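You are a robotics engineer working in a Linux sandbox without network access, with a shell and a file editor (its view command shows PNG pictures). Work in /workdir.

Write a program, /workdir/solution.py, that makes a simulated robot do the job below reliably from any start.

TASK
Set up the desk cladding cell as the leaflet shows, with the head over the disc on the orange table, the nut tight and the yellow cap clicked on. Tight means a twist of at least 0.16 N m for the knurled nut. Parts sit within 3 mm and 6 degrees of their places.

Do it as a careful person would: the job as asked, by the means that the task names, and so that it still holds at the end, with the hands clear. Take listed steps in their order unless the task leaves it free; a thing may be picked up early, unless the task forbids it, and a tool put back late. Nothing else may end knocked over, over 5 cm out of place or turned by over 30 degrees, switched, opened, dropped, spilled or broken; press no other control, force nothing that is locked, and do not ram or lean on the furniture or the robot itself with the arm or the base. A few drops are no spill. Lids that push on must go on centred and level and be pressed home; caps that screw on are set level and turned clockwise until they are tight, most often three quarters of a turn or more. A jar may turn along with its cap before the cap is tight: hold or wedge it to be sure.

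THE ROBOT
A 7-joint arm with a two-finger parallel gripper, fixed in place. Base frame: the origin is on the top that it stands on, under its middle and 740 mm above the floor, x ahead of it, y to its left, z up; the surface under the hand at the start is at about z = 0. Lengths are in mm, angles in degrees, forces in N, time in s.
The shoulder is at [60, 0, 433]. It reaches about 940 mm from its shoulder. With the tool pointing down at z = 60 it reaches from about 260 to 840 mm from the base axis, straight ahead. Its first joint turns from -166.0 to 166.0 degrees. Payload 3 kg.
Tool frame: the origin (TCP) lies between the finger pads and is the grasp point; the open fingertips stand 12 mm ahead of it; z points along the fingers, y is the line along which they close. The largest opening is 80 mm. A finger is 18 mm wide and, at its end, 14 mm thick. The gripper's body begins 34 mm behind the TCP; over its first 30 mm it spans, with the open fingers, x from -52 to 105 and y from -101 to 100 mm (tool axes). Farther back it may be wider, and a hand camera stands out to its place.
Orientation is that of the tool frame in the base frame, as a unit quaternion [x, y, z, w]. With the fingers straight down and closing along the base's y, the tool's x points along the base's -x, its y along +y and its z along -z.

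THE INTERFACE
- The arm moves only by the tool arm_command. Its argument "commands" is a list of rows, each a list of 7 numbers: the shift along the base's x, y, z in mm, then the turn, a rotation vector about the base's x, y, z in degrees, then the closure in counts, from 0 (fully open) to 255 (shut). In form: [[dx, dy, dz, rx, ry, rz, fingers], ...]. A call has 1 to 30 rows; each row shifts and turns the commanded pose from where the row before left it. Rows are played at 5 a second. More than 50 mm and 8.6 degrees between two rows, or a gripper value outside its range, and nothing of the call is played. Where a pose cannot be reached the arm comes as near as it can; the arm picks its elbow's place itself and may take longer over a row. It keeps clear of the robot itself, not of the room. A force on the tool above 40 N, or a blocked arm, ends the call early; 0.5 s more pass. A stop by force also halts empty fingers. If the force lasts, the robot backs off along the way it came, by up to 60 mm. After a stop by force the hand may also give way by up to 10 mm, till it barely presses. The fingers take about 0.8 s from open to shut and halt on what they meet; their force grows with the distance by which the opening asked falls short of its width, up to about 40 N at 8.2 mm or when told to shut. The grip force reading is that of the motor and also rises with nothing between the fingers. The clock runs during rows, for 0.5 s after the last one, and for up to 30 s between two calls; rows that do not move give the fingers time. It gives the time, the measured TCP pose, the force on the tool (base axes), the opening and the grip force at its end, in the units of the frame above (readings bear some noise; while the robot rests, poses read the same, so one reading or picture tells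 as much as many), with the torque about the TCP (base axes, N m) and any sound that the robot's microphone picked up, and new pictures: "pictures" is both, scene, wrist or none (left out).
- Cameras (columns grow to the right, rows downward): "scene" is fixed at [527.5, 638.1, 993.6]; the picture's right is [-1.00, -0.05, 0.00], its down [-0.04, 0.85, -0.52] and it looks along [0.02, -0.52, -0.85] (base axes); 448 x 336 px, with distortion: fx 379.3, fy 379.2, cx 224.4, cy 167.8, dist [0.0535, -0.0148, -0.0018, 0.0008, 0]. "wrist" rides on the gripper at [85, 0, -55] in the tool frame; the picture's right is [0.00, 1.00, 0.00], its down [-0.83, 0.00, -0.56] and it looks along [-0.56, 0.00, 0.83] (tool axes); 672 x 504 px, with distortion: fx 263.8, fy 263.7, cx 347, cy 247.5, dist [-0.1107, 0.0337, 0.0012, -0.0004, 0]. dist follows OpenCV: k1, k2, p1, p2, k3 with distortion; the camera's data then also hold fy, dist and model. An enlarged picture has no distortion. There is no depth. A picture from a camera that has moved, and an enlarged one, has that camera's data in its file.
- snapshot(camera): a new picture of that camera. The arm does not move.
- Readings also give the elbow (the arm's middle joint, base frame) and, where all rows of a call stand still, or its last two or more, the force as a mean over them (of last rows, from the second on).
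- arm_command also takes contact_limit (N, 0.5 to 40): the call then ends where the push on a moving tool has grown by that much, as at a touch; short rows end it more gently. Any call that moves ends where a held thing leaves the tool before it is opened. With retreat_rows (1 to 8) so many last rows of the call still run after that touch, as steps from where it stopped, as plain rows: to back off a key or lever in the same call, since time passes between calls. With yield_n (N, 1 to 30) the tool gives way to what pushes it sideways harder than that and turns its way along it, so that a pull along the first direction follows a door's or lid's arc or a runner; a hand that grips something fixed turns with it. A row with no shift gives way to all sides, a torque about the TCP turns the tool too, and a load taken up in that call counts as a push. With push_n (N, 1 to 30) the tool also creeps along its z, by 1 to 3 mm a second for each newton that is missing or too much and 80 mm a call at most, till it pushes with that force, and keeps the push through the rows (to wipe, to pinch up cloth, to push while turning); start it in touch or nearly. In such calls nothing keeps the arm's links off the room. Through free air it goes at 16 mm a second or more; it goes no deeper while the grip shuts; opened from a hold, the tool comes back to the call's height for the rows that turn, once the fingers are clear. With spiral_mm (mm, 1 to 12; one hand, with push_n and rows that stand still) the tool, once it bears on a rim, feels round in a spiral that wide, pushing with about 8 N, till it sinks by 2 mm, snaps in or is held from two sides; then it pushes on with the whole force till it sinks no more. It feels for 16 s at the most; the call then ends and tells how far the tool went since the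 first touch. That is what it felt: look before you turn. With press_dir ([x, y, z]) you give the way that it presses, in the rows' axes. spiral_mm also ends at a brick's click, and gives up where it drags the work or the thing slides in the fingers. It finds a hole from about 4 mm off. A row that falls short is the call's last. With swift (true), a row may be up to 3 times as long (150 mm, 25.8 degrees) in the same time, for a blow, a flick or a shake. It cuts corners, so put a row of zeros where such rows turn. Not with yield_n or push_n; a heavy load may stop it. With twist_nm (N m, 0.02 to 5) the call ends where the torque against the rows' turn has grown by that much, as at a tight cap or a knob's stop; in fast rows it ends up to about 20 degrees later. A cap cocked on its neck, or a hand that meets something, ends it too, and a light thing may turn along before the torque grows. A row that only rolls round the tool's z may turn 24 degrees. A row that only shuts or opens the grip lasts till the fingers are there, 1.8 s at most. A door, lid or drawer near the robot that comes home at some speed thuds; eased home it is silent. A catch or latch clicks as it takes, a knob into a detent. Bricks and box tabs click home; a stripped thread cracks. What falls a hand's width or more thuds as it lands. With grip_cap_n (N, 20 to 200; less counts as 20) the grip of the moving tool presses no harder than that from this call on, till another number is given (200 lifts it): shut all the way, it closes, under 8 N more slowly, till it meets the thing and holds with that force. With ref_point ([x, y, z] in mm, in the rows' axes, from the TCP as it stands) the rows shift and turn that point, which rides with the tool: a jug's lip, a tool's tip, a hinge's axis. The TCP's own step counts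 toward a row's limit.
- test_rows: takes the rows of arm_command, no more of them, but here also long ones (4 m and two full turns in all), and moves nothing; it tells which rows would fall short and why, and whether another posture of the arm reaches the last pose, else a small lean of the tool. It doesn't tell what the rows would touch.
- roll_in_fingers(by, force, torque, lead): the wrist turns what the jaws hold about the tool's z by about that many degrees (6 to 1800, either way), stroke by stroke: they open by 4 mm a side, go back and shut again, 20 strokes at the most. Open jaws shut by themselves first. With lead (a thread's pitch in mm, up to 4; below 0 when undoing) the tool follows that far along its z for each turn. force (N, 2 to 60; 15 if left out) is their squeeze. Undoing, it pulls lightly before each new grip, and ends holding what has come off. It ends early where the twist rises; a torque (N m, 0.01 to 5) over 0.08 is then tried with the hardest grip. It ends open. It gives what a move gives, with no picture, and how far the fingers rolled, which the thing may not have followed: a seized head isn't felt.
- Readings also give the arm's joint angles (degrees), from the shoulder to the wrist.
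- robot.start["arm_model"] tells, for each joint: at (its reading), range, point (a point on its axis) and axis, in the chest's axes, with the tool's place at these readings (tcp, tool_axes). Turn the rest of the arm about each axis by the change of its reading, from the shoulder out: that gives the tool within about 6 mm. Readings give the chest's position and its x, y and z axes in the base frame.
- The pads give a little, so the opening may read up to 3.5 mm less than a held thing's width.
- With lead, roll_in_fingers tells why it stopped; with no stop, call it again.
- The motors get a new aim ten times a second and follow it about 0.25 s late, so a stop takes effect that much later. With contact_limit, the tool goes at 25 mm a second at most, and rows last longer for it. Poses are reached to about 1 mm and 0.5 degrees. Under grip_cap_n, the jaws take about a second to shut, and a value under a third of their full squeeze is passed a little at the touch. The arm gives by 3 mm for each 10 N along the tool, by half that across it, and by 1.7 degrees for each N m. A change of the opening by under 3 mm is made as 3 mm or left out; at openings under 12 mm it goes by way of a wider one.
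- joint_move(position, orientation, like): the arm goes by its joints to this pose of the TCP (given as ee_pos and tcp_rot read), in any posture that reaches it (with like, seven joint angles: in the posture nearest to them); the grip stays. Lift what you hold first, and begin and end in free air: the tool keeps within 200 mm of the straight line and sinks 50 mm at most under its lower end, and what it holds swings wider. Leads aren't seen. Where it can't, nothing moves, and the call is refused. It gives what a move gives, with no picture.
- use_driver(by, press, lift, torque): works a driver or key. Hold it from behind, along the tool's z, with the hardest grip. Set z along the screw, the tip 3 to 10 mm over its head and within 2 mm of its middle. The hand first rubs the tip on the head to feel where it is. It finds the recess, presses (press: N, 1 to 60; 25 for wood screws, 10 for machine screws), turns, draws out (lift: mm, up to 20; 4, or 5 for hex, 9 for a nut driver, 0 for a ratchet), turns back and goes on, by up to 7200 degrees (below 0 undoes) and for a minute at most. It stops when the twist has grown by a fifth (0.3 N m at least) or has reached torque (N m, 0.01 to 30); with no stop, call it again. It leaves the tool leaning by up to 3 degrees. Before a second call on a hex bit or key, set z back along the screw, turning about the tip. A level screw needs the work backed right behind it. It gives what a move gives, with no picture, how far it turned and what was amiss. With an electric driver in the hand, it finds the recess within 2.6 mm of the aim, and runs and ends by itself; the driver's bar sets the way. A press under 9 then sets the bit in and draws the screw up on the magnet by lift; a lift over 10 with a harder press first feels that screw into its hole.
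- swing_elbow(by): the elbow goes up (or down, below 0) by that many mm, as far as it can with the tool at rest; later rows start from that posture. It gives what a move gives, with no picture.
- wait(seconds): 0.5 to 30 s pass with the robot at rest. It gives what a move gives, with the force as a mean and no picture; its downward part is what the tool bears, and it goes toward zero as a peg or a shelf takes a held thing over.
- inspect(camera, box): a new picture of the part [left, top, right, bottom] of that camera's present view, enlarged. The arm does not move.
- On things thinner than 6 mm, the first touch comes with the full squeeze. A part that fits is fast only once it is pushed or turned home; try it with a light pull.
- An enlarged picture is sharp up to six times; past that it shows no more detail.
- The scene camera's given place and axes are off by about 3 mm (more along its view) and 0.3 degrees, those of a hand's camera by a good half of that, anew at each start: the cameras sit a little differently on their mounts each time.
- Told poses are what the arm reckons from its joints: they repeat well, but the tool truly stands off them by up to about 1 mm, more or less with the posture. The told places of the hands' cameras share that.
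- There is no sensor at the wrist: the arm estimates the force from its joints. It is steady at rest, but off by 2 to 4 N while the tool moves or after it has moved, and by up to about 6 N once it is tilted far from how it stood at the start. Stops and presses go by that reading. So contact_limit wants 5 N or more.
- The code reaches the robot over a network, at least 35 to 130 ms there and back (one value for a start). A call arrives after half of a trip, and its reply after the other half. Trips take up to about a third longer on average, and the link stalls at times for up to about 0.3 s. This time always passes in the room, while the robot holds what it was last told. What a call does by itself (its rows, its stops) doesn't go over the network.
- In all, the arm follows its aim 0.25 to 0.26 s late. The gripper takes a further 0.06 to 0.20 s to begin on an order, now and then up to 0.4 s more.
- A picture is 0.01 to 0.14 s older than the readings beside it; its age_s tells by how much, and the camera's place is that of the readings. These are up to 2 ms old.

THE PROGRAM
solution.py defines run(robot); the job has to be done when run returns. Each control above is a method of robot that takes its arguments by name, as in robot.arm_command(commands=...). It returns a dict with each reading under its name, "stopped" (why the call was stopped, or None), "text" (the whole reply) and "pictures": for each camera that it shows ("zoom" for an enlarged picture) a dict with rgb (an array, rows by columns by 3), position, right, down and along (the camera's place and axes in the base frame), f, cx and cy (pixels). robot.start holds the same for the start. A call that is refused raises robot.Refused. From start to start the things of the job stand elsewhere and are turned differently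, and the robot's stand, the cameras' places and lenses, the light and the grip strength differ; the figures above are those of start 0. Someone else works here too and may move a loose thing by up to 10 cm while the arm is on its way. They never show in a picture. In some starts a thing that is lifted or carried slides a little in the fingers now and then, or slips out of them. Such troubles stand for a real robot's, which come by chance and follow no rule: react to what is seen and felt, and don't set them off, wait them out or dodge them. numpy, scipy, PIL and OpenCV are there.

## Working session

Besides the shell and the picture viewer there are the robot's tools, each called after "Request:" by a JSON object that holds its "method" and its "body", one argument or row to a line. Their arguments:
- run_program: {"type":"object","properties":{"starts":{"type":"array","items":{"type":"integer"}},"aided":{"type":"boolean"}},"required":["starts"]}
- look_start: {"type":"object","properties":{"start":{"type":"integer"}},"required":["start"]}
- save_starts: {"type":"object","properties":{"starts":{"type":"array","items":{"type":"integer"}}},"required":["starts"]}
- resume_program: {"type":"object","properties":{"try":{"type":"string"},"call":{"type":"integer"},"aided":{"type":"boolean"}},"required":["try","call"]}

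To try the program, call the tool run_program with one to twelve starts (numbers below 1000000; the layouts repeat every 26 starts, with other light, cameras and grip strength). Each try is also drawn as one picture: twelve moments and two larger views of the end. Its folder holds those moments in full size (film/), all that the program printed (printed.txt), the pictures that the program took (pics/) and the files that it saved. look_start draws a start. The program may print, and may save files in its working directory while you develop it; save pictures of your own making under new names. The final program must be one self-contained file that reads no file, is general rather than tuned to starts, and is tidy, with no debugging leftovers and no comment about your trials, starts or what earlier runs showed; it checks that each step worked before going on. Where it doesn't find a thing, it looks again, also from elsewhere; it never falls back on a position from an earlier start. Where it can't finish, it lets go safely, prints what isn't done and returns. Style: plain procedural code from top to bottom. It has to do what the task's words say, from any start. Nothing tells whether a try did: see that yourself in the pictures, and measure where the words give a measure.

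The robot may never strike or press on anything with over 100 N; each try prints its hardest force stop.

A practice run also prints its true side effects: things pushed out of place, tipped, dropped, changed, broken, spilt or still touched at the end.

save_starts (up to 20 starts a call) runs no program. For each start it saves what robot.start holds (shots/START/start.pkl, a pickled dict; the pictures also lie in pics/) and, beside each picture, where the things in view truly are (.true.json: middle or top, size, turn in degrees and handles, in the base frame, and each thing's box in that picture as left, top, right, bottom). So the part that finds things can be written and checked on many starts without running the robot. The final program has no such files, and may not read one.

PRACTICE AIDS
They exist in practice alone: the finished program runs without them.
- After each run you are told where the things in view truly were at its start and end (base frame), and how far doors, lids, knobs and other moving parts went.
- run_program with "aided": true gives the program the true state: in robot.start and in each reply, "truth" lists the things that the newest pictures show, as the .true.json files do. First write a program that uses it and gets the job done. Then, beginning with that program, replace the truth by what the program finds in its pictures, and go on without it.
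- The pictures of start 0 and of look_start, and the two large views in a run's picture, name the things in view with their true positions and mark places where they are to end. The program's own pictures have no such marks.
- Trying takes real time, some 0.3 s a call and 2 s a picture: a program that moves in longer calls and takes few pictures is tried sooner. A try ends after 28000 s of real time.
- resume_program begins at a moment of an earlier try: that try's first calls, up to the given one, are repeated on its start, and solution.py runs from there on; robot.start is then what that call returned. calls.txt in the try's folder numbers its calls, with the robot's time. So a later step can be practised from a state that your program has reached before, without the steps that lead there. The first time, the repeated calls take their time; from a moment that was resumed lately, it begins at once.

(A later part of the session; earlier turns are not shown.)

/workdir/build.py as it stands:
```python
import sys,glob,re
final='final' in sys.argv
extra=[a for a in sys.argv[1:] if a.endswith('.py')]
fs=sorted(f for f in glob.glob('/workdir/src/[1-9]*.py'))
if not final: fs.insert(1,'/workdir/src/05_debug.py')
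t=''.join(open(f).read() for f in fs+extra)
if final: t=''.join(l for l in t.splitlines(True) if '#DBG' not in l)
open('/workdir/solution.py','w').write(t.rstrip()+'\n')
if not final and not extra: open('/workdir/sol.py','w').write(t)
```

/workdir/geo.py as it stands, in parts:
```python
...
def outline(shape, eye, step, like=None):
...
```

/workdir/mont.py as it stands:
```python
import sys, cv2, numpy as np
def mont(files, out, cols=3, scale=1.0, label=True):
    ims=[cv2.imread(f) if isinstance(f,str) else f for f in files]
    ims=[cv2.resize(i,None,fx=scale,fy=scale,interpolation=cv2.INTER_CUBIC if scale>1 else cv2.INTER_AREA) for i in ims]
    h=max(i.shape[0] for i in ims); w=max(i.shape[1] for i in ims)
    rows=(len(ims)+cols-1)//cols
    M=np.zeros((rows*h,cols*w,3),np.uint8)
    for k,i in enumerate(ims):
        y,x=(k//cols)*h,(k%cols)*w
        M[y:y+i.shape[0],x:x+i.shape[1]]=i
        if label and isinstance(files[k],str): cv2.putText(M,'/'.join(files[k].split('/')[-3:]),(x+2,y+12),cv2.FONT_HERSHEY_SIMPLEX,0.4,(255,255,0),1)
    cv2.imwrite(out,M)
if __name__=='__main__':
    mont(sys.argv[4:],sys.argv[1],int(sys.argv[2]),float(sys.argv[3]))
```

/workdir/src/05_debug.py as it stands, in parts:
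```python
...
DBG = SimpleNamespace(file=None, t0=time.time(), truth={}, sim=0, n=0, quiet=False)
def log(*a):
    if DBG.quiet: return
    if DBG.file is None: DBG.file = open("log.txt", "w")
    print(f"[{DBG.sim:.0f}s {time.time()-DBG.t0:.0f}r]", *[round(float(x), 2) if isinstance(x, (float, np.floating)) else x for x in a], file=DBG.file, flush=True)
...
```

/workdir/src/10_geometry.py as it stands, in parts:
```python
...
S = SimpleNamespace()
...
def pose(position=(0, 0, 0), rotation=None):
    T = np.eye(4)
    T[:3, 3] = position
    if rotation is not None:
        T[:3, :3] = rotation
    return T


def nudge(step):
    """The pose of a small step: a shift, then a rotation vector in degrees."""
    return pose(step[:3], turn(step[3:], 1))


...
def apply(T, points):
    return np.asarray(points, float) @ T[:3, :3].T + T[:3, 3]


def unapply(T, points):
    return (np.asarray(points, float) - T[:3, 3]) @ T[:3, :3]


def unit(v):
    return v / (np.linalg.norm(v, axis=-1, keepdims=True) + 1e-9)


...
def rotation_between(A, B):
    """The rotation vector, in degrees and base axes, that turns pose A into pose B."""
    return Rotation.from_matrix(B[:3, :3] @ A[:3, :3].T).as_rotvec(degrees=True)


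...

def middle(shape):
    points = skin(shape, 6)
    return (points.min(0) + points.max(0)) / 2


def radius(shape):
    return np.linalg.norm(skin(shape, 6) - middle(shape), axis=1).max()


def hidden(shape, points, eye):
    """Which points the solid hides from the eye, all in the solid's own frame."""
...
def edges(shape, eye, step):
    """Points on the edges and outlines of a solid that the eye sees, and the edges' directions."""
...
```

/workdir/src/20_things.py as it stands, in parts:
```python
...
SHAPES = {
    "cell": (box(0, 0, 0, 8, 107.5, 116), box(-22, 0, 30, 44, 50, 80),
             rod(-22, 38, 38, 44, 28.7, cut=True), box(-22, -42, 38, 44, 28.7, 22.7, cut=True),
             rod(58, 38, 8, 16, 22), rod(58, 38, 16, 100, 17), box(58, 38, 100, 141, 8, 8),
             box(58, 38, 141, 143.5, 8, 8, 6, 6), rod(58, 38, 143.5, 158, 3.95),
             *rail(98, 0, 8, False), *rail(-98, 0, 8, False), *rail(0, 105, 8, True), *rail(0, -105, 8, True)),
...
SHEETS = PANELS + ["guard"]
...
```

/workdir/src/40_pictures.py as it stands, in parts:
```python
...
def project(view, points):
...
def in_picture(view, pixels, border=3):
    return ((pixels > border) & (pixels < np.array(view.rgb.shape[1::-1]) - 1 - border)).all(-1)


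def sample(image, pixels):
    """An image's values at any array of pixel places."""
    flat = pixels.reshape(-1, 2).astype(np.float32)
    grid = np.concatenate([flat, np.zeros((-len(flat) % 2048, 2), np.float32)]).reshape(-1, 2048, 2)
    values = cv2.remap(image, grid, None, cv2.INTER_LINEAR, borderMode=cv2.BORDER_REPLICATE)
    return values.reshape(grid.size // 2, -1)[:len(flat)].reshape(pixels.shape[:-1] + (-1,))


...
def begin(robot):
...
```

View /workdir/start0/pics/000_scene.png

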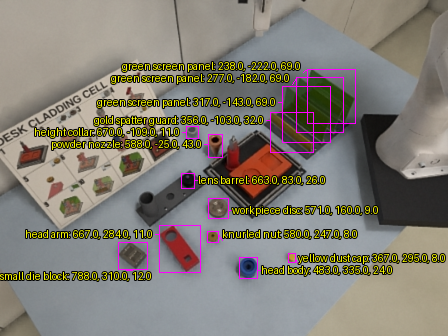

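Request:
{"method": "run_program", "body": {
  "starts": [1,2,3,7,9,10,12,13,15,17],
  "aided": true
}}

```text
start 1: the program ran to its end; ended at 38 s after 34 calls; force stops 0; side effects: none; picture: runs/007_start1/film.png
truly, at the start (base frame, mm): workpiece disc middle [106.0, 526.0, 9.0], turned 58.0 degrees; small die block middle [166.0, 404.0, 12.0], turned -18.0 degrees; height collar middle [271.0, 735.0, 11.0], turned -81.0 degrees; head arm middle [259.0, 460.0, 11.0], turned -162.0 degrees; powder nozzle middle [462.0, 307.0, 43.0], turned 43.0 degrees; head body middle [476.0, 436.0, 24.0], turned -37.0 degrees; lens barrel middle [380.0, 694.0, 22.0], turned -90.0 degrees; green screen panel middle [325.0, -33.0, 69.0], turned 0.0 degrees; green screen panel middle [325.0, -89.0, 69.0], turned 0.0 degrees; green screen panel middle [325.0, 23.0, 69.0], turned 0.0 degrees; gold spatter guard middle [325.0, 79.0, 32.0], turned 0.0 degrees; knurled nut middle [339.0, 474.0, 8.0], turned 155.0 degrees; yellow dust cap middle [305.0, 619.0, 8.0], turned -91.0 degrees; leaflet middle [625.0, 579.0, 133.0], turned -92.0 degrees
truly, at the end (base frame, mm): workpiece disc middle [106.0, 526.0, 9.0], turned 58.0 degrees; small die block middle [166.0, 404.0, 12.0], turned -18.0 degrees; height collar middle [271.0, 735.0, 11.0], turned -81.0 degrees; head arm middle [259.0, 460.0, 11.0], turned -162.0 degrees; powder nozzle middle [462.0, 307.0, 43.0], turned 43.0 degrees; head body middle [476.0, 436.0, 24.0], turned -37.0 degrees; lens barrel middle [380.0, 694.0, 22.0], turned -90.0 degrees; green screen panel middle [325.0, -33.0, 69.0], turned 0.0 degrees; green screen panel middle [325.0, -89.0, 69.0], turned 0.0 degrees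; green screen panel middle [325.0, 23.0, 69.0], turned 0.0 degrees; gold spatter guard middle [325.0, 79.0, 32.0], turned 0.0 degrees; knurled nut middle [339.0, 474.0, 8.0], turned 155.0 degrees; yellow dust cap middle [305.0, 619.0, 8.0], turned -91.0 degrees

start 2: the program ran to its end; ended at 41 s after 34 calls; force stops 0; side effects: none; picture: runs/007_start2/film.png
truly, at the start (base frame, mm): workpiece disc middle [402.0, -166.0, 9.0], turned -6.0 degrees; small die block middle [574.0, -287.0, 12.0], turned 97.0 degrees; height collar middle [693.0, -389.0, 11.0], turned -151.0 degrees; head arm middle [692.0, -130.0, 11.0], turned 156.0 degrees; powder nozzle middle [498.0, -250.0, 43.0], turned 4.0 degrees; head body middle [565.0, -487.0, 24.0], turned -104.0 degrees; lens barrel middle [437.0, -319.0, 22.0], turned -7.0 degrees; green screen panel middle [-33.0, -325.0, 69.0], turned -90.0 degrees; green screen panel middle [-89.0, -325.0, 69.0], turned -90.0 degrees; green screen panel middle [23.0, -325.0, 69.0], turned -90.0 degrees; gold spatter guard middle [79.0, -325.0, 32.0], turned -90.0 degrees; knurled nut middle [648.0, -251.0, 8.0], turned 144.0 degrees; yellow dust cap middle [550.0, -158.0, 8.0], turned 143.0 degrees
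truly, at the end (base frame, mm): workpiece disc middle [402.0, -166.0, 9.0], turned -6.0 degrees; small die block middle [574.0, -287.0, 12.0], turned 97.0 degrees; height collar middle [693.0, -389.0, 11.0], turned -151.0 degrees; head arm middle [692.0, -130.0, 11.0], turned 156.0 degrees; powder nozzle middle [498.0, -250.0, 43.0], turned 4.0 degrees; head body middle [565.0, -487.0, 24.0], turned -104.0 degrees; lens barrel middle [437.0, -319.0, 22.0], turned -7.0 degrees; green screen panel middle [-33.0, -325.0, 69.0], turned -90.0 degrees; green screen panel middle [-89.0, -325.0, 69.0], turned -90.0 degrees; green screen panel middle [23.0, -325.0, 69.0], turned -90.0 degrees; gold spatter guard middle [79.0, -325.0, 32.0], turned -90.0 degrees; knurled nut middle [648.0, -251.0, 8.0], turned 144.0 degrees; yellow dust cap middle [550.0, -158.0, 8.0], turned 143.0 degrees

start 3: the program ran to its end; ended at 46 s after 34 calls; force stops 0; side effects: none; picture: runs/007_start3/film.png
truly, at the start (base frame, mm): workpiece disc middle [555.0, -174.0, 9.0], turned -176.0 degrees; small die block middle [667.0, -84.0, 12.0], turned -57.0 degrees; height collar middle [731.0, -162.0, 11.0], turned -32.0 degrees; head arm middle [428.0, -120.0, 11.0], turned -93.0 degrees; powder nozzle middle [539.0, -283.0, 43.0], turned -115.0 degrees; head body middle [328.0, -430.0, 24.0], turned 70.0 degrees; lens barrel middle [867.0, -267.0, 22.0], turned -162.0 degrees; green screen panel middle [117.0, -275.0, 69.0], turned -90.0 degrees; green screen panel middle [61.0, -275.0, 69.0], turned -90.0 degrees; green screen panel middle [173.0, -275.0, 69.0], turned -90.0 degrees; gold spatter guard middle [229.0, -275.0, 32.0], turned -90.0 degrees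; knurled nut middle [717.0, -251.0, 8.0], turned -90.0 degrees; yellow dust cap middle [653.0, -233.0, 8.0], turned 71.0 degrees
truly, at the end (base frame, mm): workpiece disc middle [555.0, -174.0, 9.0], turned -176.0 degrees; small die block middle [667.0, -84.0, 12.0], turned -57.0 degrees; height collar middle [731.0, -162.0, 11.0], turned -32.0 degrees; head arm middle [428.0, -120.0, 11.0], turned -93.0 degrees; powder nozzle middle [539.0, -283.0, 43.0], turned -115.0 degrees; head body middle [328.0, -430.0, 24.0], turned 70.0 degrees; lens barrel middle [867.0, -267.0, 22.0], turned -162.0 degrees; green screen panel middle [117.0, -275.0, 69.0], turned -90.0 degrees; green screen panel middle [61.0, -275.0, 69.0], turned -90.0 degrees; green screen panel middle [173.0, -275.0, 69.0], turned -90.0 degrees; gold spatter guard middle [229.0, -275.0, 32.0], turned -90.0 degrees; knurled nut middle [717.0, -251.0, 8.0], turned -90.0 degrees; yellow dust cap middle [653.0, -233.0, 8.0], turned 71.0 degrees

start 7: the program ran to its end; ended at 43 s after 34 calls; force stops 0; side effects: none; picture: runs/007_start7/film.png
truly, at the start (base frame, mm): workpiece disc middle [395.0, 307.0, 9.0], turned -160.0 degrees; small die block middle [285.0, 51.0, 12.0], turned -67.0 degrees; height collar middle [271.0, 240.0, 11.0], turned 69.0 degrees; head arm middle [39.0, 431.0, 11.0], turned -105.0 degrees; powder nozzle middle [120.0, 273.0, 43.0], turned -131.0 degrees; head body middle [406.0, 138.0, 24.0], turned 43.0 degrees; lens barrel middle [370.0, 467.0, 22.0], turned 67.0 degrees; green screen panel middle [833.0, 325.0, 69.0], turned 90.0 degrees; green screen panel middle [889.0, 325.0, 69.0], turned 90.0 degrees; green screen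 panel middle [777.0, 325.0, 69.0], turned 90.0 degrees; gold spatter guard middle [721.0, 325.0, 32.0], turned 90.0 degrees; knurled nut middle [195.0, 307.0, 8.0], turned -24.0 degrees; yellow dust cap middle [144.0, 438.0, 8.0], turned 173.0 degrees
truly, at the end (base frame, mm): workpiece disc middle [395.0, 307.0, 9.0], turned -160.0 degrees; height collar middle [271.0, 240.0, 11.0], turned 69.0 degrees; head arm middle [39.0, 431.0, 11.0], turned -105.0 degrees; powder nozzle middle [120.0, 273.0, 43.0], turned -131.0 degrees; head body middle [406.0, 138.0, 24.0], turned 43.0 degrees; lens barrel middle [370.0, 467.0, 22.0], turned 67.0 degrees; green screen panel middle [833.0, 325.0, 69.0], turned 90.0 degrees; green screen panel middle [889.0, 325.0, 69.0], turned 90.0 degrees; green screen panel middle [777.0, 325.0, 69.0], turned 90.0 degrees; gold spatter guard middle [721.0, 325.0, 32.0], turned 90.0 degrees; knurled nut middle [195.0, 307.0, 8.0], turned -24.0 degrees; yellow dust cap middle [144.0, 438.0, 8.0], turned 173.0 degrees

start 9: the program ran to its end; ended at 41 s after 35 calls; force stops 0; side effects: none; picture: runs/007_start9/film.png
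truly, at the start (base frame, mm): workpiece disc middle [247.0, 453.0, 9.0], turned -1.0 degrees; small die block middle [71.0, 638.0, 12.0], turned 1.0 degrees; height collar middle [414.0, 254.0, 11.0], turned -125.0 degrees; head arm middle [300.0, 765.0, 11.0], turned 132.0 degrees; powder nozzle middle [146.0, 407.0, 43.0], turned -18.0 degrees; head body middle [426.0, 547.0, 24.0], turned 28.0 degrees; lens barrel middle [141.0, 642.0, 22.0], turned -53.0 degrees; green screen panel middle [275.0, 17.0, 69.0], turned 0.0 degrees; green screen panel middle [275.0, -39.0, 69.0], turned 0.0 degrees; green screen panel middle [275.0, 73.0, 69.0], turned 0.0 degrees; gold spatter guard middle [275.0, 129.0, 32.0], turned 0.0 degrees; knurled nut middle [196.0, 571.0, 8.0], turned -72.0 degrees; yellow dust cap middle [107.0, 401.0, 8.0], turned -48.0 degrees
truly, at the end (base frame, mm): workpiece disc middle [247.0, 453.0, 9.0], turned -1.0 degrees; small die block middle [71.0, 638.0, 12.0], turned 1.0 degrees; height collar middle [414.0, 254.0, 11.0], turned -125.0 degrees; head arm middle [300.0, 765.0, 11.0], turned 132.0 degrees; powder nozzle middle [146.0, 407.0, 43.0], turned -18.0 degrees; head body middle [426.0, 547.0, 24.0], turned 28.0 degrees; lens barrel middle [141.0, 642.0, 22.0], turned -53.0 degrees; green screen panel middle [275.0, 17.0, 69.0], turned 0.0 degrees; green screen panel middle [275.0, -39.0, 69.0], turned 0.0 degrees; green screen panel middle [275.0, 73.0, 69.0], turned 0.0 degrees; gold spatter guard middle [275.0, 129.0, 32.0], turned 0.0 degrees; knurled nut middle [196.0, 571.0, 8.0], turned -72.0 degrees; yellow dust cap middle [107.0, 401.0, 8.0], turned -48.0 degrees

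start 10: the program ran to its end; ended at 44 s after 35 calls; force stops 0; side effects: none; picture: runs/007_start10/film.png
truly, at the start (base frame, mm): workpiece disc middle [396.0, 471.0, 9.0], turned -131.0 degrees; small die block middle [568.0, 486.0, 12.0], turned -95.0 degrees; height collar middle [142.0, 379.0, 11.0], turned 36.0 degrees; head arm middle [266.0, 313.0, 11.0], turned 69.0 degrees; powder nozzle middle [392.0, 180.0, 43.0], turned -88.0 degrees; head body middle [68.0, 337.0, 24.0], turned 100.0 degrees; lens barrel middle [478.0, 142.0, 22.0], turned -113.0 degrees; green screen panel middle [833.0, 325.0, 69.0], turned 90.0 degrees; green screen panel middle [889.0, 325.0, 69.0], turned 90.0 degrees; green screen panel middle [777.0, 325.0, 69.0], turned 90.0 degrees; gold spatter guard middle [721.0, 325.0, 32.0], turned 90.0 degrees; knurled nut middle [389.0, 76.0, 8.0], turned 69.0 degrees; yellow dust cap middle [253.0, 234.0, 8.0], turned -37.0 degrees
truly, at the end (base frame, mm): workpiece disc middle [396.0, 471.0, 9.0], turned -131.0 degrees; small die block middle [568.0, 486.0, 12.0], turned -95.0 degrees; height collar middle [142.0, 379.0, 11.0], turned 36.0 degrees; head arm middle [266.0, 313.0, 11.0], turned 69.0 degrees; powder nozzle middle [392.0, 180.0, 43.0], turned -88.0 degrees; head body middle [68.0, 337.0, 24.0], turned 100.0 degrees; lens barrel middle [478.0, 142.0, 22.0], turned -113.0 degrees; green screen panel middle [833.0, 325.0, 69.0], turned 90.0 degrees; green screen panel middle [889.0, 325.0, 69.0], turned 90.0 degrees; green screen panel middle [777.0, 325.0, 69.0], turned 90.0 degrees; gold spatter guard middle [721.0, 325.0, 32.0], turned 90.0 degrees; knurled nut middle [389.0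, 76.0, 8.0], turned 69.0 degrees; yellow dust cap middle [253.0, 234.0, 8.0], turned -37.0 degrees

start 12: the program ran to its end; ended at 47 s after 34 calls; force stops 0; side effects: none; picture: runs/007_start12/film.png
truly, at the start (base frame, mm): workpiece disc middle [402.0, 328.0, 9.0], turned 147.0 degrees; small die block middle [589.0, 442.0, 12.0], turned 34.0 degrees; height collar middle [611.0, 2.0, 11.0], turned 18.0 degrees; head arm middle [703.0, 297.0, 11.0], turned -44.0 degrees; powder nozzle middle [737.0, 154.0, 43.0], turned 131.0 degrees; head body middle [688.0, 497.0, 24.0], turned 110.0 degrees; lens barrel middle [564.0, 190.0, 22.0], turned -102.0 degrees; green screen panel middle [277.0, -112.0, 69.0], turned -45.0 degrees; green screen panel middle [238.0, -151.0, 69.0], turned -45.0 degrees; green screen panel middle [317.0, -72.0, 69.0], turned -45.0 degrees; gold spatter guard middle [356.0, -32.0, 32.0], turned -45.0 degrees; knurled nut middle [785.0, 369.0, 8.0], turned 98.0 degrees; yellow dust cap middle [560.0, 325.0, 8.0], turned -160.0 degrees
truly, at the end (base frame, mm): workpiece disc middle [402.0, 328.0, 9.0], turned 147.0 degrees; small die block middle [589.0, 442.0, 12.0], turned 34.0 degrees; height collar middle [611.0, 2.0, 11.0], turned 18.0 degrees; head arm middle [703.0, 297.0, 11.0], turned -44.0 degrees; powder nozzle middle [737.0, 154.0, 43.0], turned 131.0 degrees; head body middle [688.0, 497.0, 24.0], turned 110.0 degrees; lens barrel middle [564.0, 190.0, 22.0], turned -102.0 degrees; green screen panel middle [277.0, -112.0, 69.0], turned -45.0 degrees; green screen panel middle [238.0, -151.0, 69.0], turned -45.0 degrees; green screen panel middle [317.0, -72.0, 69.0], turned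 -45.0 degrees; gold spatter guard middle [356.0, -32.0, 32.0], turned -45.0 degrees; knurled nut middle [785.0, 369.0, 8.0], turned 98.0 degrees; yellow dust cap middle [560.0, 325.0, 8.0], turned -160.0 degrees

start 13: the program ran to its end; ended at 0 s after 0 calls; force stops 0; side effects: none; picture: runs/007_start13/film.png
truly, at the start (base frame, mm): workpiece disc middle [168.0, 755.0, 9.0], turned -117.0 degrees; small die block middle [458.0, 407.0, 12.0], turned -14.0 degrees; height collar middle [152.0, 492.0, 11.0], turned -75.0 degrees; head arm middle [325.0, 646.0, 11.0], turned 14.0 degrees; powder nozzle middle [470.0, 502.0, 43.0], turned -16.0 degrees; head body middle [245.0, 574.0, 24.0], turned 95.0 degrees; lens barrel middle [313.0, 503.0, 22.0], turned 74.0 degrees; green screen panel middle [325.0, 67.0, 69.0], turned 0.0 degrees; green screen panel middle [325.0, 11.0, 69.0], turned 0.0 degrees; green screen panel middle [325.0, 123.0, 69.0], turned 0.0 degrees; gold spatter guard middle [325.0, 179.0, 32.0], turned 0.0 degrees; knurled nut middle [329.0, 779.0, 8.0], turned 178.0 degrees; yellow dust cap middle [403.0, 722.0, 8.0], turned 88.0 degrees
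truly, at the end (base frame, mm): workpiece disc middle [168.0, 755.0, 9.0], turned -117.0 degrees; small die block middle [458.0, 407.0, 12.0], turned -14.0 degrees; height collar middle [152.0, 492.0, 11.0], turned -75.0 degrees; head arm middle [325.0, 646.0, 11.0], turned 14.0 degrees; powder nozzle middle [470.0, 502.0, 43.0], turned -16.0 degrees; head body middle [245.0, 574.0, 24.0], turned 95.0 degrees; lens barrel middle [313.0, 503.0, 22.0], turned 74.0 degrees; green screen panel middle [325.0, 67.0, 69.0], turned 0.0 degrees; green screen panel middle [325.0, 11.0, 69.0], turned 0.0 degrees; green screen panel middle [325.0, 123.0, 69.0], turned 0.0 degrees; gold spatter guard middle [325.0, 179.0, 32.0], turned 0.0 degrees; knurled nut middle [329.0, 779.0, 8.0], turned 178.0 degrees; yellow dust cap middle [403.0, 722.0, 8.0], turned 88.0 degrees

start 15: the program ran to its end; ended at 40 s after 34 calls; force stops 0; side effects: none; picture: runs/007_start15/film.png
truly, at the start (base frame, mm): workpiece disc middle [472.0, 122.0, 9.0], turned -117.0 degrees; small die block middle [163.0, 355.0, 12.0], turned 10.0 degrees; height collar middle [93.0, 404.0, 11.0], turned 14.0 degrees; head arm middle [312.0, 654.0, 11.0], turned -162.0 degrees; powder nozzle middle [237.0, 449.0, 43.0], turned 179.0 degrees; head body middle [480.0, 530.0, 24.0], turned 157.0 degrees; lens barrel middle [490.0, 261.0, 22.0], turned 98.0 degrees; green screen panel middle [325.0, -33.0, 69.0], turned 0.0 degrees; green screen panel middle [325.0, -89.0, 69.0], turned 0.0 degrees; green screen panel middle [325.0, 23.0, 69.0], turned 0.0 degrees; gold spatter guard middle [325.0, 79.0, 32.0], turned 0.0 degrees; knurled nut middle [474.0, 606.0,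 8.0], turned 110.0 degrees; yellow dust cap middle [244.0, 468.0, 8.0], turned 151.0 degrees; leaflet middle [631.0, 569.0, 133.0], turned -89.0 degrees
truly, at the end (base frame, mm): workpiece disc middle [472.0, 122.0, 9.0], turned -117.0 degrees; small die block middle [163.0, 355.0, 12.0], turned 10.0 degrees; height collar middle [93.0, 404.0, 11.0], turned 14.0 degrees; head arm middle [312.0, 654.0, 11.0], turned -162.0 degrees; powder nozzle middle [237.0, 449.0, 43.0], turned 179.0 degrees; head body middle [480.0, 530.0, 24.0], turned 157.0 degrees; lens barrel middle [490.0, 261.0, 22.0], turned 98.0 degrees; green screen panel middle [325.0, -33.0, 69.0], turned 0.0 degrees; green screen panel middle [325.0, -89.0, 69.0], turned 0.0 degrees; green screen panel middle [325.0, 23.0, 69.0], turned 0.0 degrees; gold spatter guard middle [325.0, 79.0, 32.0], turned 0.0 degrees; knurled nut middle [474.0, 606.0, 8.0], turned 110.0 degrees; yellow dust cap middle [244.0, 468.0, 8.0], turned 151.0 degrees

start 17: the program ran to its end; ended at 45 s after 34 calls; force stops 0; side effects: none; picture: runs/007_start17/film.png
truly, at the start (base frame, mm): workpiece disc middle [148.0, 368.0, 9.0], turned 104.0 degrees; small die block middle [28.0, 628.0, 12.0], turned 118.0 degrees; height collar middle [108.0, 558.0, 11.0], turned -2.0 degrees; head arm middle [302.0, 664.0, 11.0], turned -6.0 degrees; powder nozzle middle [185.0, 501.0, 43.0], turned -119.0 degrees; head body middle [277.0, 539.0, 24.0], turned 98.0 degrees; lens barrel middle [519.0, 365.0, 22.0], turned 41.0 degrees; green screen panel middle [325.0, 67.0, 69.0], turned 0.0 degrees; green screen panel middle [325.0, 11.0, 69.0], turned 0.0 degrees; green screen panel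 middle [325.0, 123.0, 69.0], turned 0.0 degrees; gold spatter guard middle [325.0, 179.0, 32.0], turned 0.0 degrees; knurled nut middle [174.0, 706.0, 8.0], turned -24.0 degrees; yellow dust cap middle [361.0, 769.0, 8.0], turned -161.0 degrees
truly, at the end (base frame, mm): workpiece disc middle [148.0, 368.0, 9.0], turned 104.0 degrees; small die block middle [28.0, 628.0, 12.0], turned 118.0 degrees; height collar middle [108.0, 558.0, 11.0], turned -2.0 degrees; head arm middle [302.0, 664.0, 11.0], turned -6.0 degrees; powder nozzle middle [185.0, 501.0, 43.0], turned -119.0 degrees; head body middle [277.0, 539.0, 24.0], turned 98.0 degrees; lens barrel middle [519.0, 365.0, 22.0], turned 41.0 degrees; green screen panel middle [325.0, 67.0, 69.0], turned 0.0 degrees; green screen panel middle [325.0, 11.0, 69.0], turned 0.0 degrees; green screen panel middle [325.0, 123.0, 69.0], turned 0.0 degrees; gold spatter guard middle [325.0, 179.0, 32.0], turned 0.0 degrees; knurled nut middle [174.0, 706.0, 8.0], turned -24.0 degrees; yellow dust cap middle [361.0, 769.0, 8.0], turned -161.0 degrees
```

```bash
cd /workdir && ls runs/002_start1/pics runs/003_start1/pics runs/004_start1/pics tmp | grep -v json | tr '\n' ' '
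```

```text
runs/002_start1/pics: 000_scene.png 000_wrist.png  runs/003_start1/pics: 000_scene.png 000_wrist.png 001_zoom.png 002_zoom.png 003_zoom.png 004_zoom.png 005_zoom.png 006_zoom.png 007_zoom.png 008_zoom.png 009_zoom.png 010_zoom.png 011_zoom.png  runs/004_start1/pics: 000_scene.png 000_wrist.png 002_zoom.png 003_zoom.png 004_zoom.png 005_zoom.png 006_zoom.png 008_zoom.png 011_zoom.png 013_zoom.png 016_zoom.png 018_zoom.png 021_zoom.png 022_zoom.png 024_zoom.png 027_zoom.png 029_zoom.png 031_zoom.png 034_zoom.png 036_zoom.png 039_zoom.png 041_zoom.png 043_zoom.png 046_zoom.png 048_zoom.png 051_zoom.png 053_zoom.png 056_zoom.png 058_zoom.png 061_zoom.png 063_zoom.png 065_zoom.png 068_zoom.png 070_zoom.png  tmp: m.png m2.png 
```

```bash
cd /workdir && cat runs/007_start13/log.txt; python3 mont.py tmp/m.png 3 1 runs/003_start1/pics/00[1-9]_zoom.png; python3 mont.py tmp/m2.png 3 0.75 runs/007_start15/pics/0{02_wrist,05_zoom,07_zoom}.png $(ls runs/007_start15/pics/*zoom.png | tail -6)
```

```text
[0s 0r]    . [-93.9, 476.0, 384.2] F [0.0, 0.0, 0.0] op 80.0 0.0 q [ 45 -10  62 132  11  54 100]
[0s 1r] TROUBLE there is no clear way for the arm
```

View /workdir/tmp/m.png

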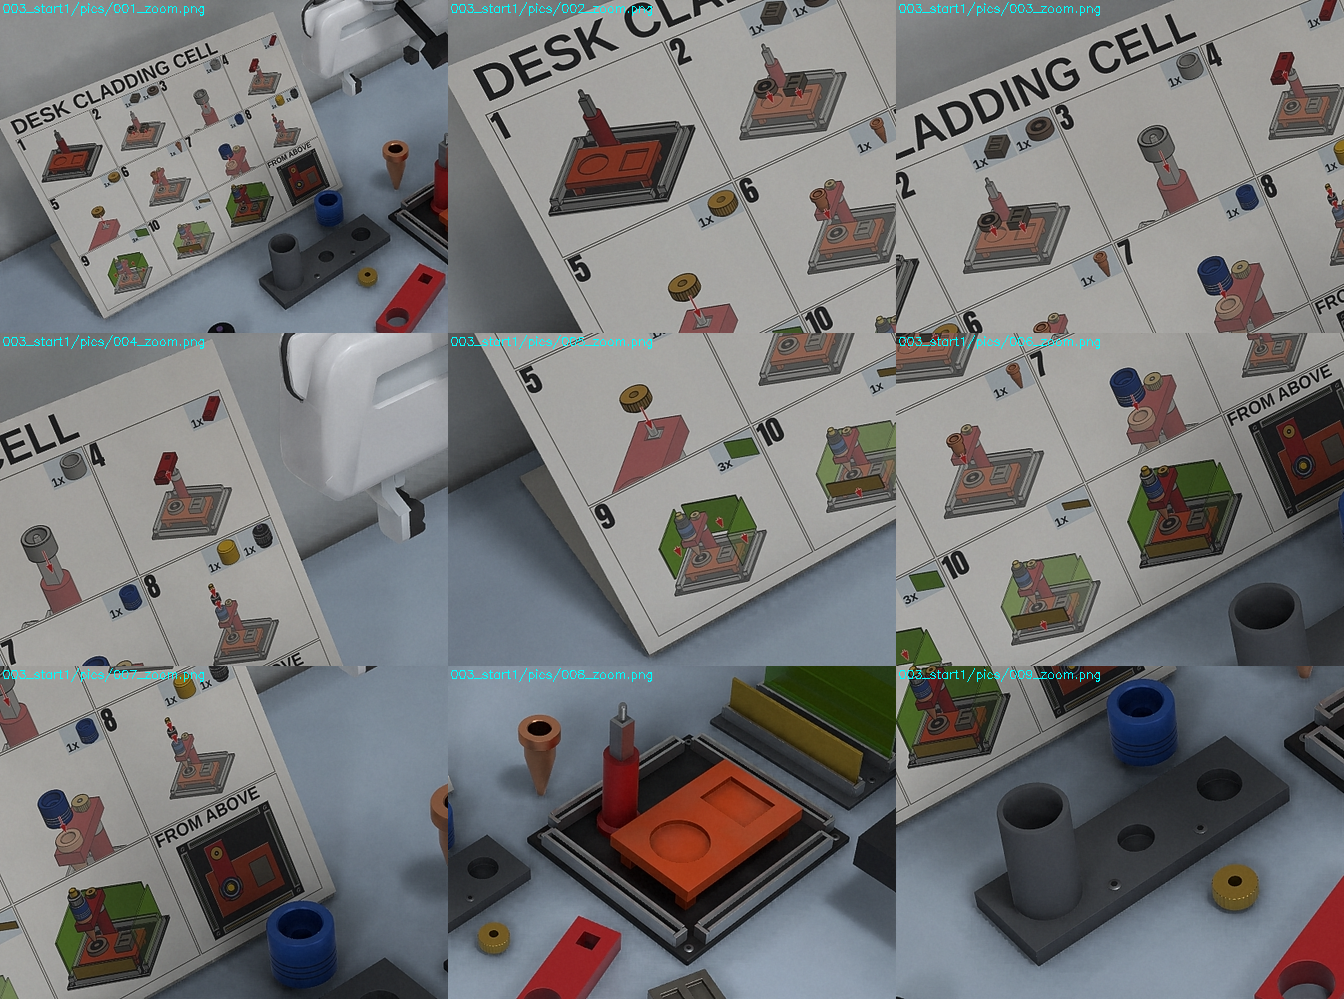

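View /workdir/tmp/m2.png

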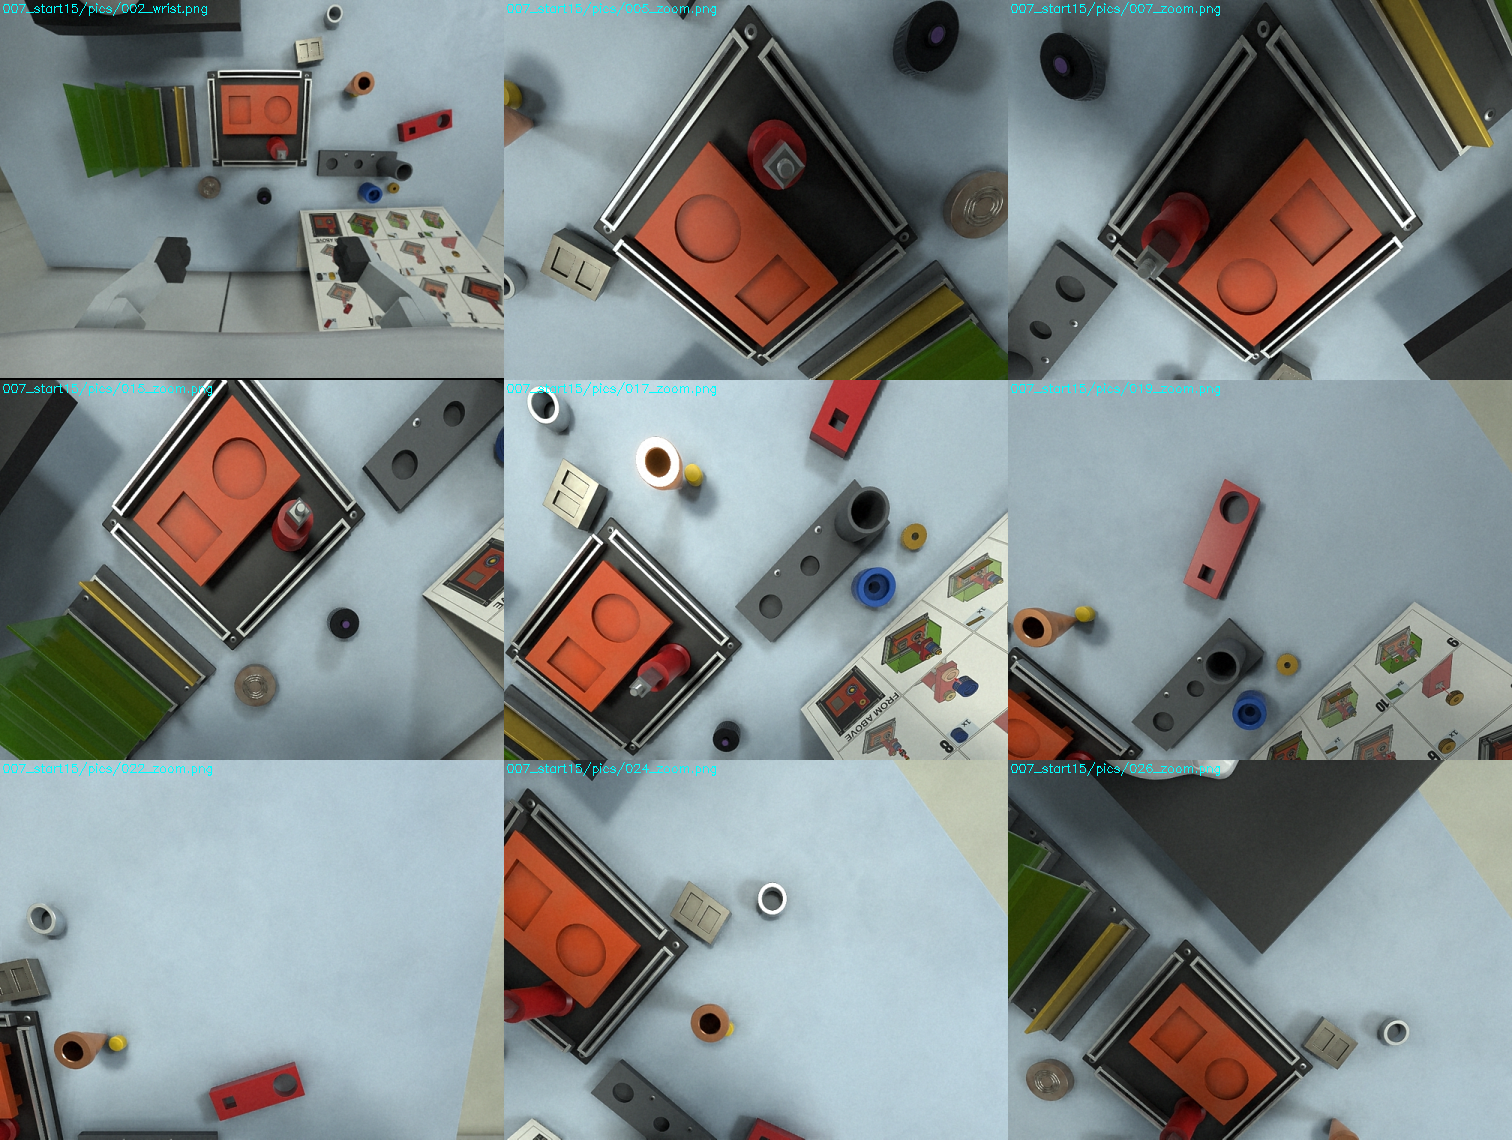

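```bash
cd /workdir
cat > src/50_fitting.py <<'EOF'


# ---------------------------------------------------------------- fitting solids to pictures

def in_sight(view, name, points):
    """Which points lie in the picture with no other known thing in front of them."""
    eye = view.T[:3, 3]
    keep = in_picture(view, project(view, points))
    others = {other: (SHAPES[other], T) for other, T in S.things.items() if other not in SHEETS + ["stand", S.held]}
    for other, (shape, T) in {**others, **view.in_front}.items():
        if other != name and keep.any():
            ray, offset = unit(points - eye), apply(T, middle(shape)) - eye
            near = keep & (np.linalg.norm(np.cross(ray, offset), axis=1) < radius(shape) + 1)
            keep[near] = ~hidden(shape, unapply(T, points[near]), unapply(T, eye))
    return keep


def edges_in_view(view, name, T):
    shape = SHAPES[name]
    points, directions = edges(shape, unapply(T, view.T[:3, 3]), np.clip(radius(shape) / 25, 1, 4))
    keep = in_sight(view, name, apply(T, points))
    return points[keep], directions[keep]


def edge_offsets(view, points, directions, reach):
    """For each edge point: the way across the edge, how far that way the picture's edge lies, and its clearness."""
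    across = unit(np.cross(points - view.T[:3, 3], directions))
    pitch = max(np.median(unapply(view.T, points)[:, 2]) / view.f, reach / 25, 0.12)
    reach = max(reach, 1.5 * pitch)
    steps = pitch * np.arange(-int(reach / pitch) - 2, int(reach / pitch) + 3)
    here = project(view, points)
    sideways, along = project(view, points + across) - here, project(view, points + directions * 1.5 * pitch) - here
    profile = sum(sample(view.log, (here + k * along)[:, None] + steps[:, None] * sideways[:, None]) for k in (-1, 0, 1)) / 3
    slope = np.linalg.norm(profile[:, 2:] - profile[:, :-2], axis=2)
    before, peak, after, steps = slope[:, :-2], slope[:, 1:-1], slope[:, 2:], steps[2:-2]
    score = (peak >= before) * (peak > after) * (peak > 0.045) * np.minimum(peak, 0.4) * np.exp(-3 * (steps / reach) ** 2)
    best = np.arange(len(points)), score.argmax(1)
    between = 0.5 * (before - after)[best] / (before - 2 * peak + after - 1e-6)[best]
    offset = steps[best[1]] + pitch * np.clip(between, -0.5, 0.5)
    return across, offset, (score[best] > 0) * np.minimum(peak[best] / 0.12, 1) / (1 + (2.5 * offset / reach) ** 2) ** 2


def levers(points, across, centre):
    """How the edges move across themselves with a shift and with a turn, in degrees, about a centre."""
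    return np.concatenate([across, np.radians(np.cross(points - centre, across))], 1)


def about(centre, step):
    return pose(centre) @ nudge(step) @ pose(-centre)


def fit(name, guess, views, doubt, reach=4, axes=np.eye(3)):
    """The pose that best explains the views, and the share of its edges that they show.

    doubt tells how far the guess may be off in shifts along, and turns about, the given axes.
    """
    frame = np.kron(np.eye(2), axes)
    prior = frame @ np.diag(1 / np.square(doubt, dtype=float)) @ frame.T
    centre, step, T = apply(guess, middle(SHAPES[name])), np.zeros(6), guess
    for k, reach in enumerate(np.geomspace(reach, 0.7, 9)):
        if k % 3 == 0:
            outlines = [(view, *edges_in_view(view, name, T)) for view in views]
            outlines = [outline for outline in outlines if len(outline[1]) > 15]
        normal, pull, shown = prior.copy(), -prior @ step, []
        for view, points, directions in outlines:
            world = apply(T, points)
            across, offset, weight = edge_offsets(view, world, directions @ T[:3, :3].T, reach)
            shown.append(np.sqrt(weight))
            J, weight = levers(world, across, centre + step[:3]), weight * 250 / len(points) / max(reach, 1)
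            normal, pull = normal + J.T @ (J * weight[:, None]), pull + J.T @ (weight * offset)
        step = step + np.linalg.solve(normal, pull)
        T = about(centre, step) @ guess
    return T, np.concatenate(shown).mean() if shown else 0


def calibrate(views):
    """Finds the cell, and how the hand's camera truly sits, from views round the cell."""
    errors, cell = np.zeros((len(views) + 1, 6)), S.things["cell"]
    prior = 1 / np.repeat([0.3, 0.03] * len(views) + [2.5, 0.25], 3) ** 2
    for k, reach in enumerate(np.geomspace(4, 0.7, 12)):
        if k % 4 == 0:
            outlines = [edges_in_view(view, "cell", cell) for view in views]
        normal = np.diag([*prior, 0, 0, 0, 1, 1, 0])
        pull = np.concatenate([-prior * errors.ravel(), np.zeros(6)])
        for i, (view, (points, directions)) in enumerate(zip(views, outlines)):
            world = apply(cell, points)
            across, offset, weight = edge_offsets(view, world, directions @ cell[:3, :3].T, reach)
            J = np.zeros((len(points), len(views) + 2, 6))
            J[:, i] = J[:, -2] = -levers(unapply(view.T, world), across @ view.T[:3, :3], 0)
            J[:, -1] = levers(world, across, cell[:3, 3])
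            J = J.reshape(len(points), -1)
            normal, pull = normal + J.T @ (J * weight[:, None]), pull + J.T @ (weight * offset)
        step = np.linalg.solve(normal, pull).reshape(-1, 6)
        errors, cell = errors + step[:-1], about(cell[:3, 3], step[-1]) @ cell
        for view, error in zip(views, errors):
            view.T = view.told @ nudge(errors[-1] + error)
    S.mount_error = errors[-1]
    log("calibrated", errors[-1], "views", np.abs(errors[:-1]).max(0), "cell", cell[:3, 3], cell[2, :2] * 57.3)  #DBG
    return cell
EOF
sed -i 's/^def middle(shape):/@lru_cache(None)\ndef middle(shape):/; s/^def radius(shape):/@lru_cache(None)\ndef radius(shape):/' src/10_geometry.py
cat > off.py <<'EOF'
import glob, json, pickle, time, sys
import sol
from sol import *
NAMES={'workpiece disc':'disc','small die block':'block','height collar':'collar','head arm':'arm','knurled nut':'nut','powder nozzle':'nozzle','head body':'body','lens barrel':'lens','yellow dust cap':'cap','gold spatter guard':'guard','leaflet':'leaflet'}
DBG.file=sys.stdout
def unslim(d):
    v=SimpleNamespace(**d); v.log=cv2.GaussianBlur(np.log(v.rgb.astype(np.float32)+25),(0,0),0.8); return v
def truth(n):
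    out={}
    for cam in 'scene','wrist':
        j=json.load(open(f'shots/{n}/pics/000_{cam}.true.json'))
        for t in (j['things'] if isinstance(j,dict) else j):
            if t['name'] in NAMES: out[NAMES[t['name']]]=t
    return out
def load(n):
    d=pickle.load(open(sorted(glob.glob(f'runs/00[678]_start{n}/data.pkl'))[-1],'rb'))
    start=pickle.load(open(f'shots/{n}/start.pkl','rb'))
    q=DBG.quiet; DBG.quiet=True; begin(SimpleNamespace(start=start)); DBG.quiet=q
    return SimpleNamespace(C=d['C'],first=unslim(d['first']),calib=[unslim(v) for v in d['calib']],survey=[unslim(v) for v in d['survey']],truth=truth(n))
def draw(view,items,scale=1):
    im=cv2.resize(view.rgb[...,::-1].copy(),None,fx=scale,fy=scale,interpolation=cv2.INTER_CUBIC)
    for name,T in items.items():
        if name=='stand': continue
        P,_=edges_in_view(view,name,T)
        for u,v in np.round((project(view,apply(T,P))+.5)*scale-.5).astype(int): im[v,u]=(0,255,0); im[min(v+1,im.shape[0]-1),u]=(255,0,255)
    return im
STARTS=[0,1,2,3,4,5,7,8,9,10,12,15,17]
EOF
python3 build.py; ls shots/0/pics; python3 -c "
import json;print(json.dumps(json.load(open('shots/5/pics/000_scene.true.json')))[:1500])"
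cat > t1.py <<'EOF'
from off import *
for n in STARTS:
    d=load(n); S.things['cell']=d.C; t=time.time()
    C=calibrate(d.calib); print(n,'dt',round(time.time()-t,1), (np.linalg.inv(d.C)@C)[:3,3], rotation_between(d.C,C))
EOF
python3 t1.py
```

```text
000_scene.json
000_scene.png
000_scene.true.json
000_wrist.json
000_wrist.png
000_wrist.true.json
{"time_s": 0.0, "things": [{"name": "workpiece disc", "centre": [349.0, 721.0, 9.0], "size": [56.0, 56.0, 18.0], "yaw": 84.0, "tilt": 0, "foot_top_z": [0.0, 18.0], "box": [163, 270, 185, 293]}, {"name": "small die block", "centre": [251.0, 421.0, 12.0], "size": [44.0, 56.0, 24.0], "yaw": 82.0, "tilt": 0, "foot_top_z": [0.0, 24.0], "box": [245, 200, 268, 223]}, {"name": "height collar", "centre": [419.0, 654.0, 11.0], "size": [34.0, 34.0, 22.0], "yaw": 0.0, "tilt": 0, "foot_top_z": [0.0, 22.0], "box": [160, 242, 173, 256]}, {"name": "head arm", "centre": [284.0, 589.0, 11.0], "size": [44.0, 124.0, 22.0], "yaw": 90.0, "tilt": 0, "foot_top_z": [0.0, 22.0], "box": [197, 234, 244, 269]}, {"name": "powder nozzle", "centre": [303.0, 426.0, 28.0], "size": [42.0, 42.0, 86.0], "yaw": 82.0, "tilt": 101, "foot_top_z": [-9.0, 66.0], "box": [224, 193, 254, 207]}, {"name": "head body", "centre": [86.0, 432.0, 24.0], "size": [44.0, 44.0, 48.0], "yaw": 47.0, "tilt": 0, "foot_top_z": [0.0, 48.0], "box": [299, 224, 317, 244]}, {"name": "lens barrel", "centre": [523.0, 287.0, 22.0], "size": [36.0, 36.0, 44.0], "yaw": 135.0, "tilt": 0, "foot_top_z": [0.0, 44.0], "box": [196, 144, 207, 157]}, {"name": "green screen panel", "centre": [325.0, -33.0, 69.0], "size": [170.0, 4.0, 125.0], "yaw": 0.0, "tilt": 0, "foot_top_z": [6.0, 131.0], "box": [270, 84, 317, 117]}, {"name": "green screen panel", "centre": [325.0, -89.0, 69.0], "size": [170.0, 4.0, 125.0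], "yaw": 0.0, "tilt": 0, "foot_top_z": [6.0, 131
[0s 1r] calibrated [-0.89 -0.61 -0.14 -0.01  0.01  0.02] views [0.41 0.5  0.64 0.03 0.02 0.01] cell [467.37  28.84  -0.95] [-0.01  0.2 ]
0 dt 1.2 [ 0.52 -0.02 -0.95] [ 0.15 -0.14  0.11]
[0s 3r] calibrated [-0.17 -0.26 -0.17 -0.08  0.07  0.05] views [0.16 0.12 0.07 0.01 0.01 0.01] cell [310.49 251.23  -2.13] [-0.01  0.02]
1 dt 1.2 [ 0.49  0.23 -2.13] [0.02 0.01 0.03]
[0s 4r] calibrated [-2.97 -0.63 -0.25 -0.08  0.26  0.23] views [0.42 0.68 0.29 0.04 0.03 0.02] cell [ 251.15 -310.73   -0.57] [0.31 0.17]
2 dt 1.3 [ 0.73  0.15 -0.57] [-0.31 -0.17  0.05]
[0s 5r] calibrated [ 0.1  -0.37 -0.17 -0.1  -0.1  -0.07] views [0.24 0.07 0.32 0.01 0.02 0.01] cell [ 401.09 -259.58    0.25] [ 0.02 -0.05]
3 dt 1.2 [-0.42  0.09  0.25] [-0.02  0.05  0.06]
[0s 7r] calibrated [-1.68 -0.51 -0.17  0.02  0.17  0.13] views [0.78 0.6  0.24 0.04 0.05 0.02] cell [309.83 351.39  -1.54] [-0.    0.01]
4 dt 1.2 [-0.17  0.39 -1.54] [ 0.01  0.   -0.28]
[0s 8r] calibrated [ 0.67 -0.95 -0.46 -0.09 -0.1  -0.07] views [0.71 0.61 0.53 0.05 0.05 0.02] cell [310.29 250.73  -0.98] [0.19 0.12]
5 dt 1.2 [ 0.29 -0.27 -0.98] [ 0.12 -0.19 -0.01]
[0s 9r] calibrated [ 0.51 -1.86 -0.91 -0.26 -0.12 -0.08] views [0.92 0.57 0.41 0.04 0.06 0.02] cell [548.94 309.88   0.08] [ 0.21 -0.08]
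7 dt 1.3 [-0.12  0.06  0.08] [ 0.21 -0.08 -0.09]
[0s 11r] calibrated [-0.75 -1.31 -0.68 -0.15  0.13  0.09] views [0.9  0.8  0.58 0.05 0.06 0.01] cell [537.48  99.96  -1.39] [-0.17 -0.22]
8 dt 1.3 [-0.19 -0.57 -1.39] [-0.04  0.28 -0.12]
[0s 12r] calibrated [-0.93  0.82  0.78  0.11  0.09  0.08] views [0.29 0.84 0.86 0.05 0.02 0.01] cell [259.71 300.16   0.36] [0.03 0.15]
9 dt 1.3 [-0.29 -0.84  0.36] [ 0.15 -0.03  0.17]
[0s 13r] calibrated [-2.06  1.71  1.05  0.28  0.26  0.22] views [0.31 0.4  0.77 0.01 0.01 0.01] cell [549.71 311.01  -0.43] [-0.13  0.58]
10 dt 1.2 [ 1.01 -0.71 -0.43] [-0.13  0.58 -0.13]
[0s 15r] calibrated [-0.25  1.72  1.59  0.27 -0.03 -0.01] views [0.67 0.5  0.42 0.04 0.03 0.03] cell [467.11 100.09  -0.61] [-0.13 -0.1 ]
12 dt 1.2 [ 0.16 -0.03 -0.61] [0.02 0.17 0.13]
[0s 16r] calibrated [-1.46  0.32  0.36  0.16  0.2   0.16] views [0.41 0.67 1.07 0.02 0.01 0.01] cell [309.61 249.81  -1.7 ] [-0.06  0.01]
15 dt 1.2 [-0.39 -1.19 -1.7 ] [ 0.01  0.06 -0.06]
[0s 17r] calibrated [-1.48 -0.46 -0.34 -0.03  0.12  0.11] views [0.08 0.14 0.25 0.   0.01 0.  ] cell [309.86 350.99  -4.13] [ 0.06 -0.06]
17 dt 1.2 [-0.14 -0.01 -4.13] [-0.06 -0.06  0.02]
```

```bash
cd /workdir && cat runs/007_start7/pics/005_zoom.json; echo; cat runs/007_start7/pics/007_zoom.json; echo; cat runs/007_start7/calls.txt | head -20; cat > t1.py <<'EOF'
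from off import *
import mont
d=load(int(sys.argv[1])); S.things['cell']=d.C
C=calibrate(d.calib)
for v in d.calib:
    E=np.linalg.inv(v.told@nudge(S.mount_error))@v.T
    print(E[:3,3], v.T[:3,:3]@E[:3,3], fit('cell',C,[v],[1,1,1,.1,.1,.3],1.5)[1])
mont.mont([draw(v,{'cell':C}) for v in d.calib],'tmp/m.png',2)
EOF
python3 t1.py 7
```

```text
{"position": [621.9, 353.5, 353.9], "right": [0.4958, -0.8684, 0.0004], "down": [-0.718, -0.4097, 0.5627], "along": [-0.4885, -0.2794, -0.8267], "f": 472.7, "cx": 321.4, "cy": 491.2, "age_s": 0.044}
{"position": [589.8, 237.2, 353.5], "right": [-0.8701, -0.4928, 0.0027], "down": [-0.406, 0.7198, 0.5629], "along": [-0.2793, 0.4887, -0.8264], "f": 443.9, "cx": 327.9, "cy": 459.7, "age_s": 0.015}
1 2.2 s joint_move
2 2.3 s snapshot
3 8.8 s joint_move
4 9.0 s inspect
5 11.9 s joint_move
6 12.1 s inspect
7 15.0 s joint_move
8 15.1 s inspect
9 18.1 s joint_move
10 18.2 s inspect
11 20.1 s joint_move
12 20.2 s inspect
13 22.7 s joint_move
14 22.8 s inspect
15 24.8 s joint_move
16 24.9 s inspect
17 28.0 s joint_move
18 28.1 s inspect
19 30.2 s joint_move
20 30.3 s inspect
[0s 2r] calibrated [ 0.51 -1.86 -0.91 -0.26 -0.12 -0.08] views [0.92 0.57 0.41 0.04 0.06 0.02] cell [548.94 309.88   0.08] [ 0.21 -0.08]
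[-0.03  0.04 -0.25] [0.08 0.08 0.23] 0.45108371666351454
[-0.19 -0.57 -0.29] [ 0.48 -0.46 -0.09] 0.47299739912589595
[0.92 0.4  0.11] [-0.11  1.    0.13] 0.3915137680340034
[-0.69  0.1   0.41] [-0.45 -0.62 -0.28] 0.4621972634689329
```

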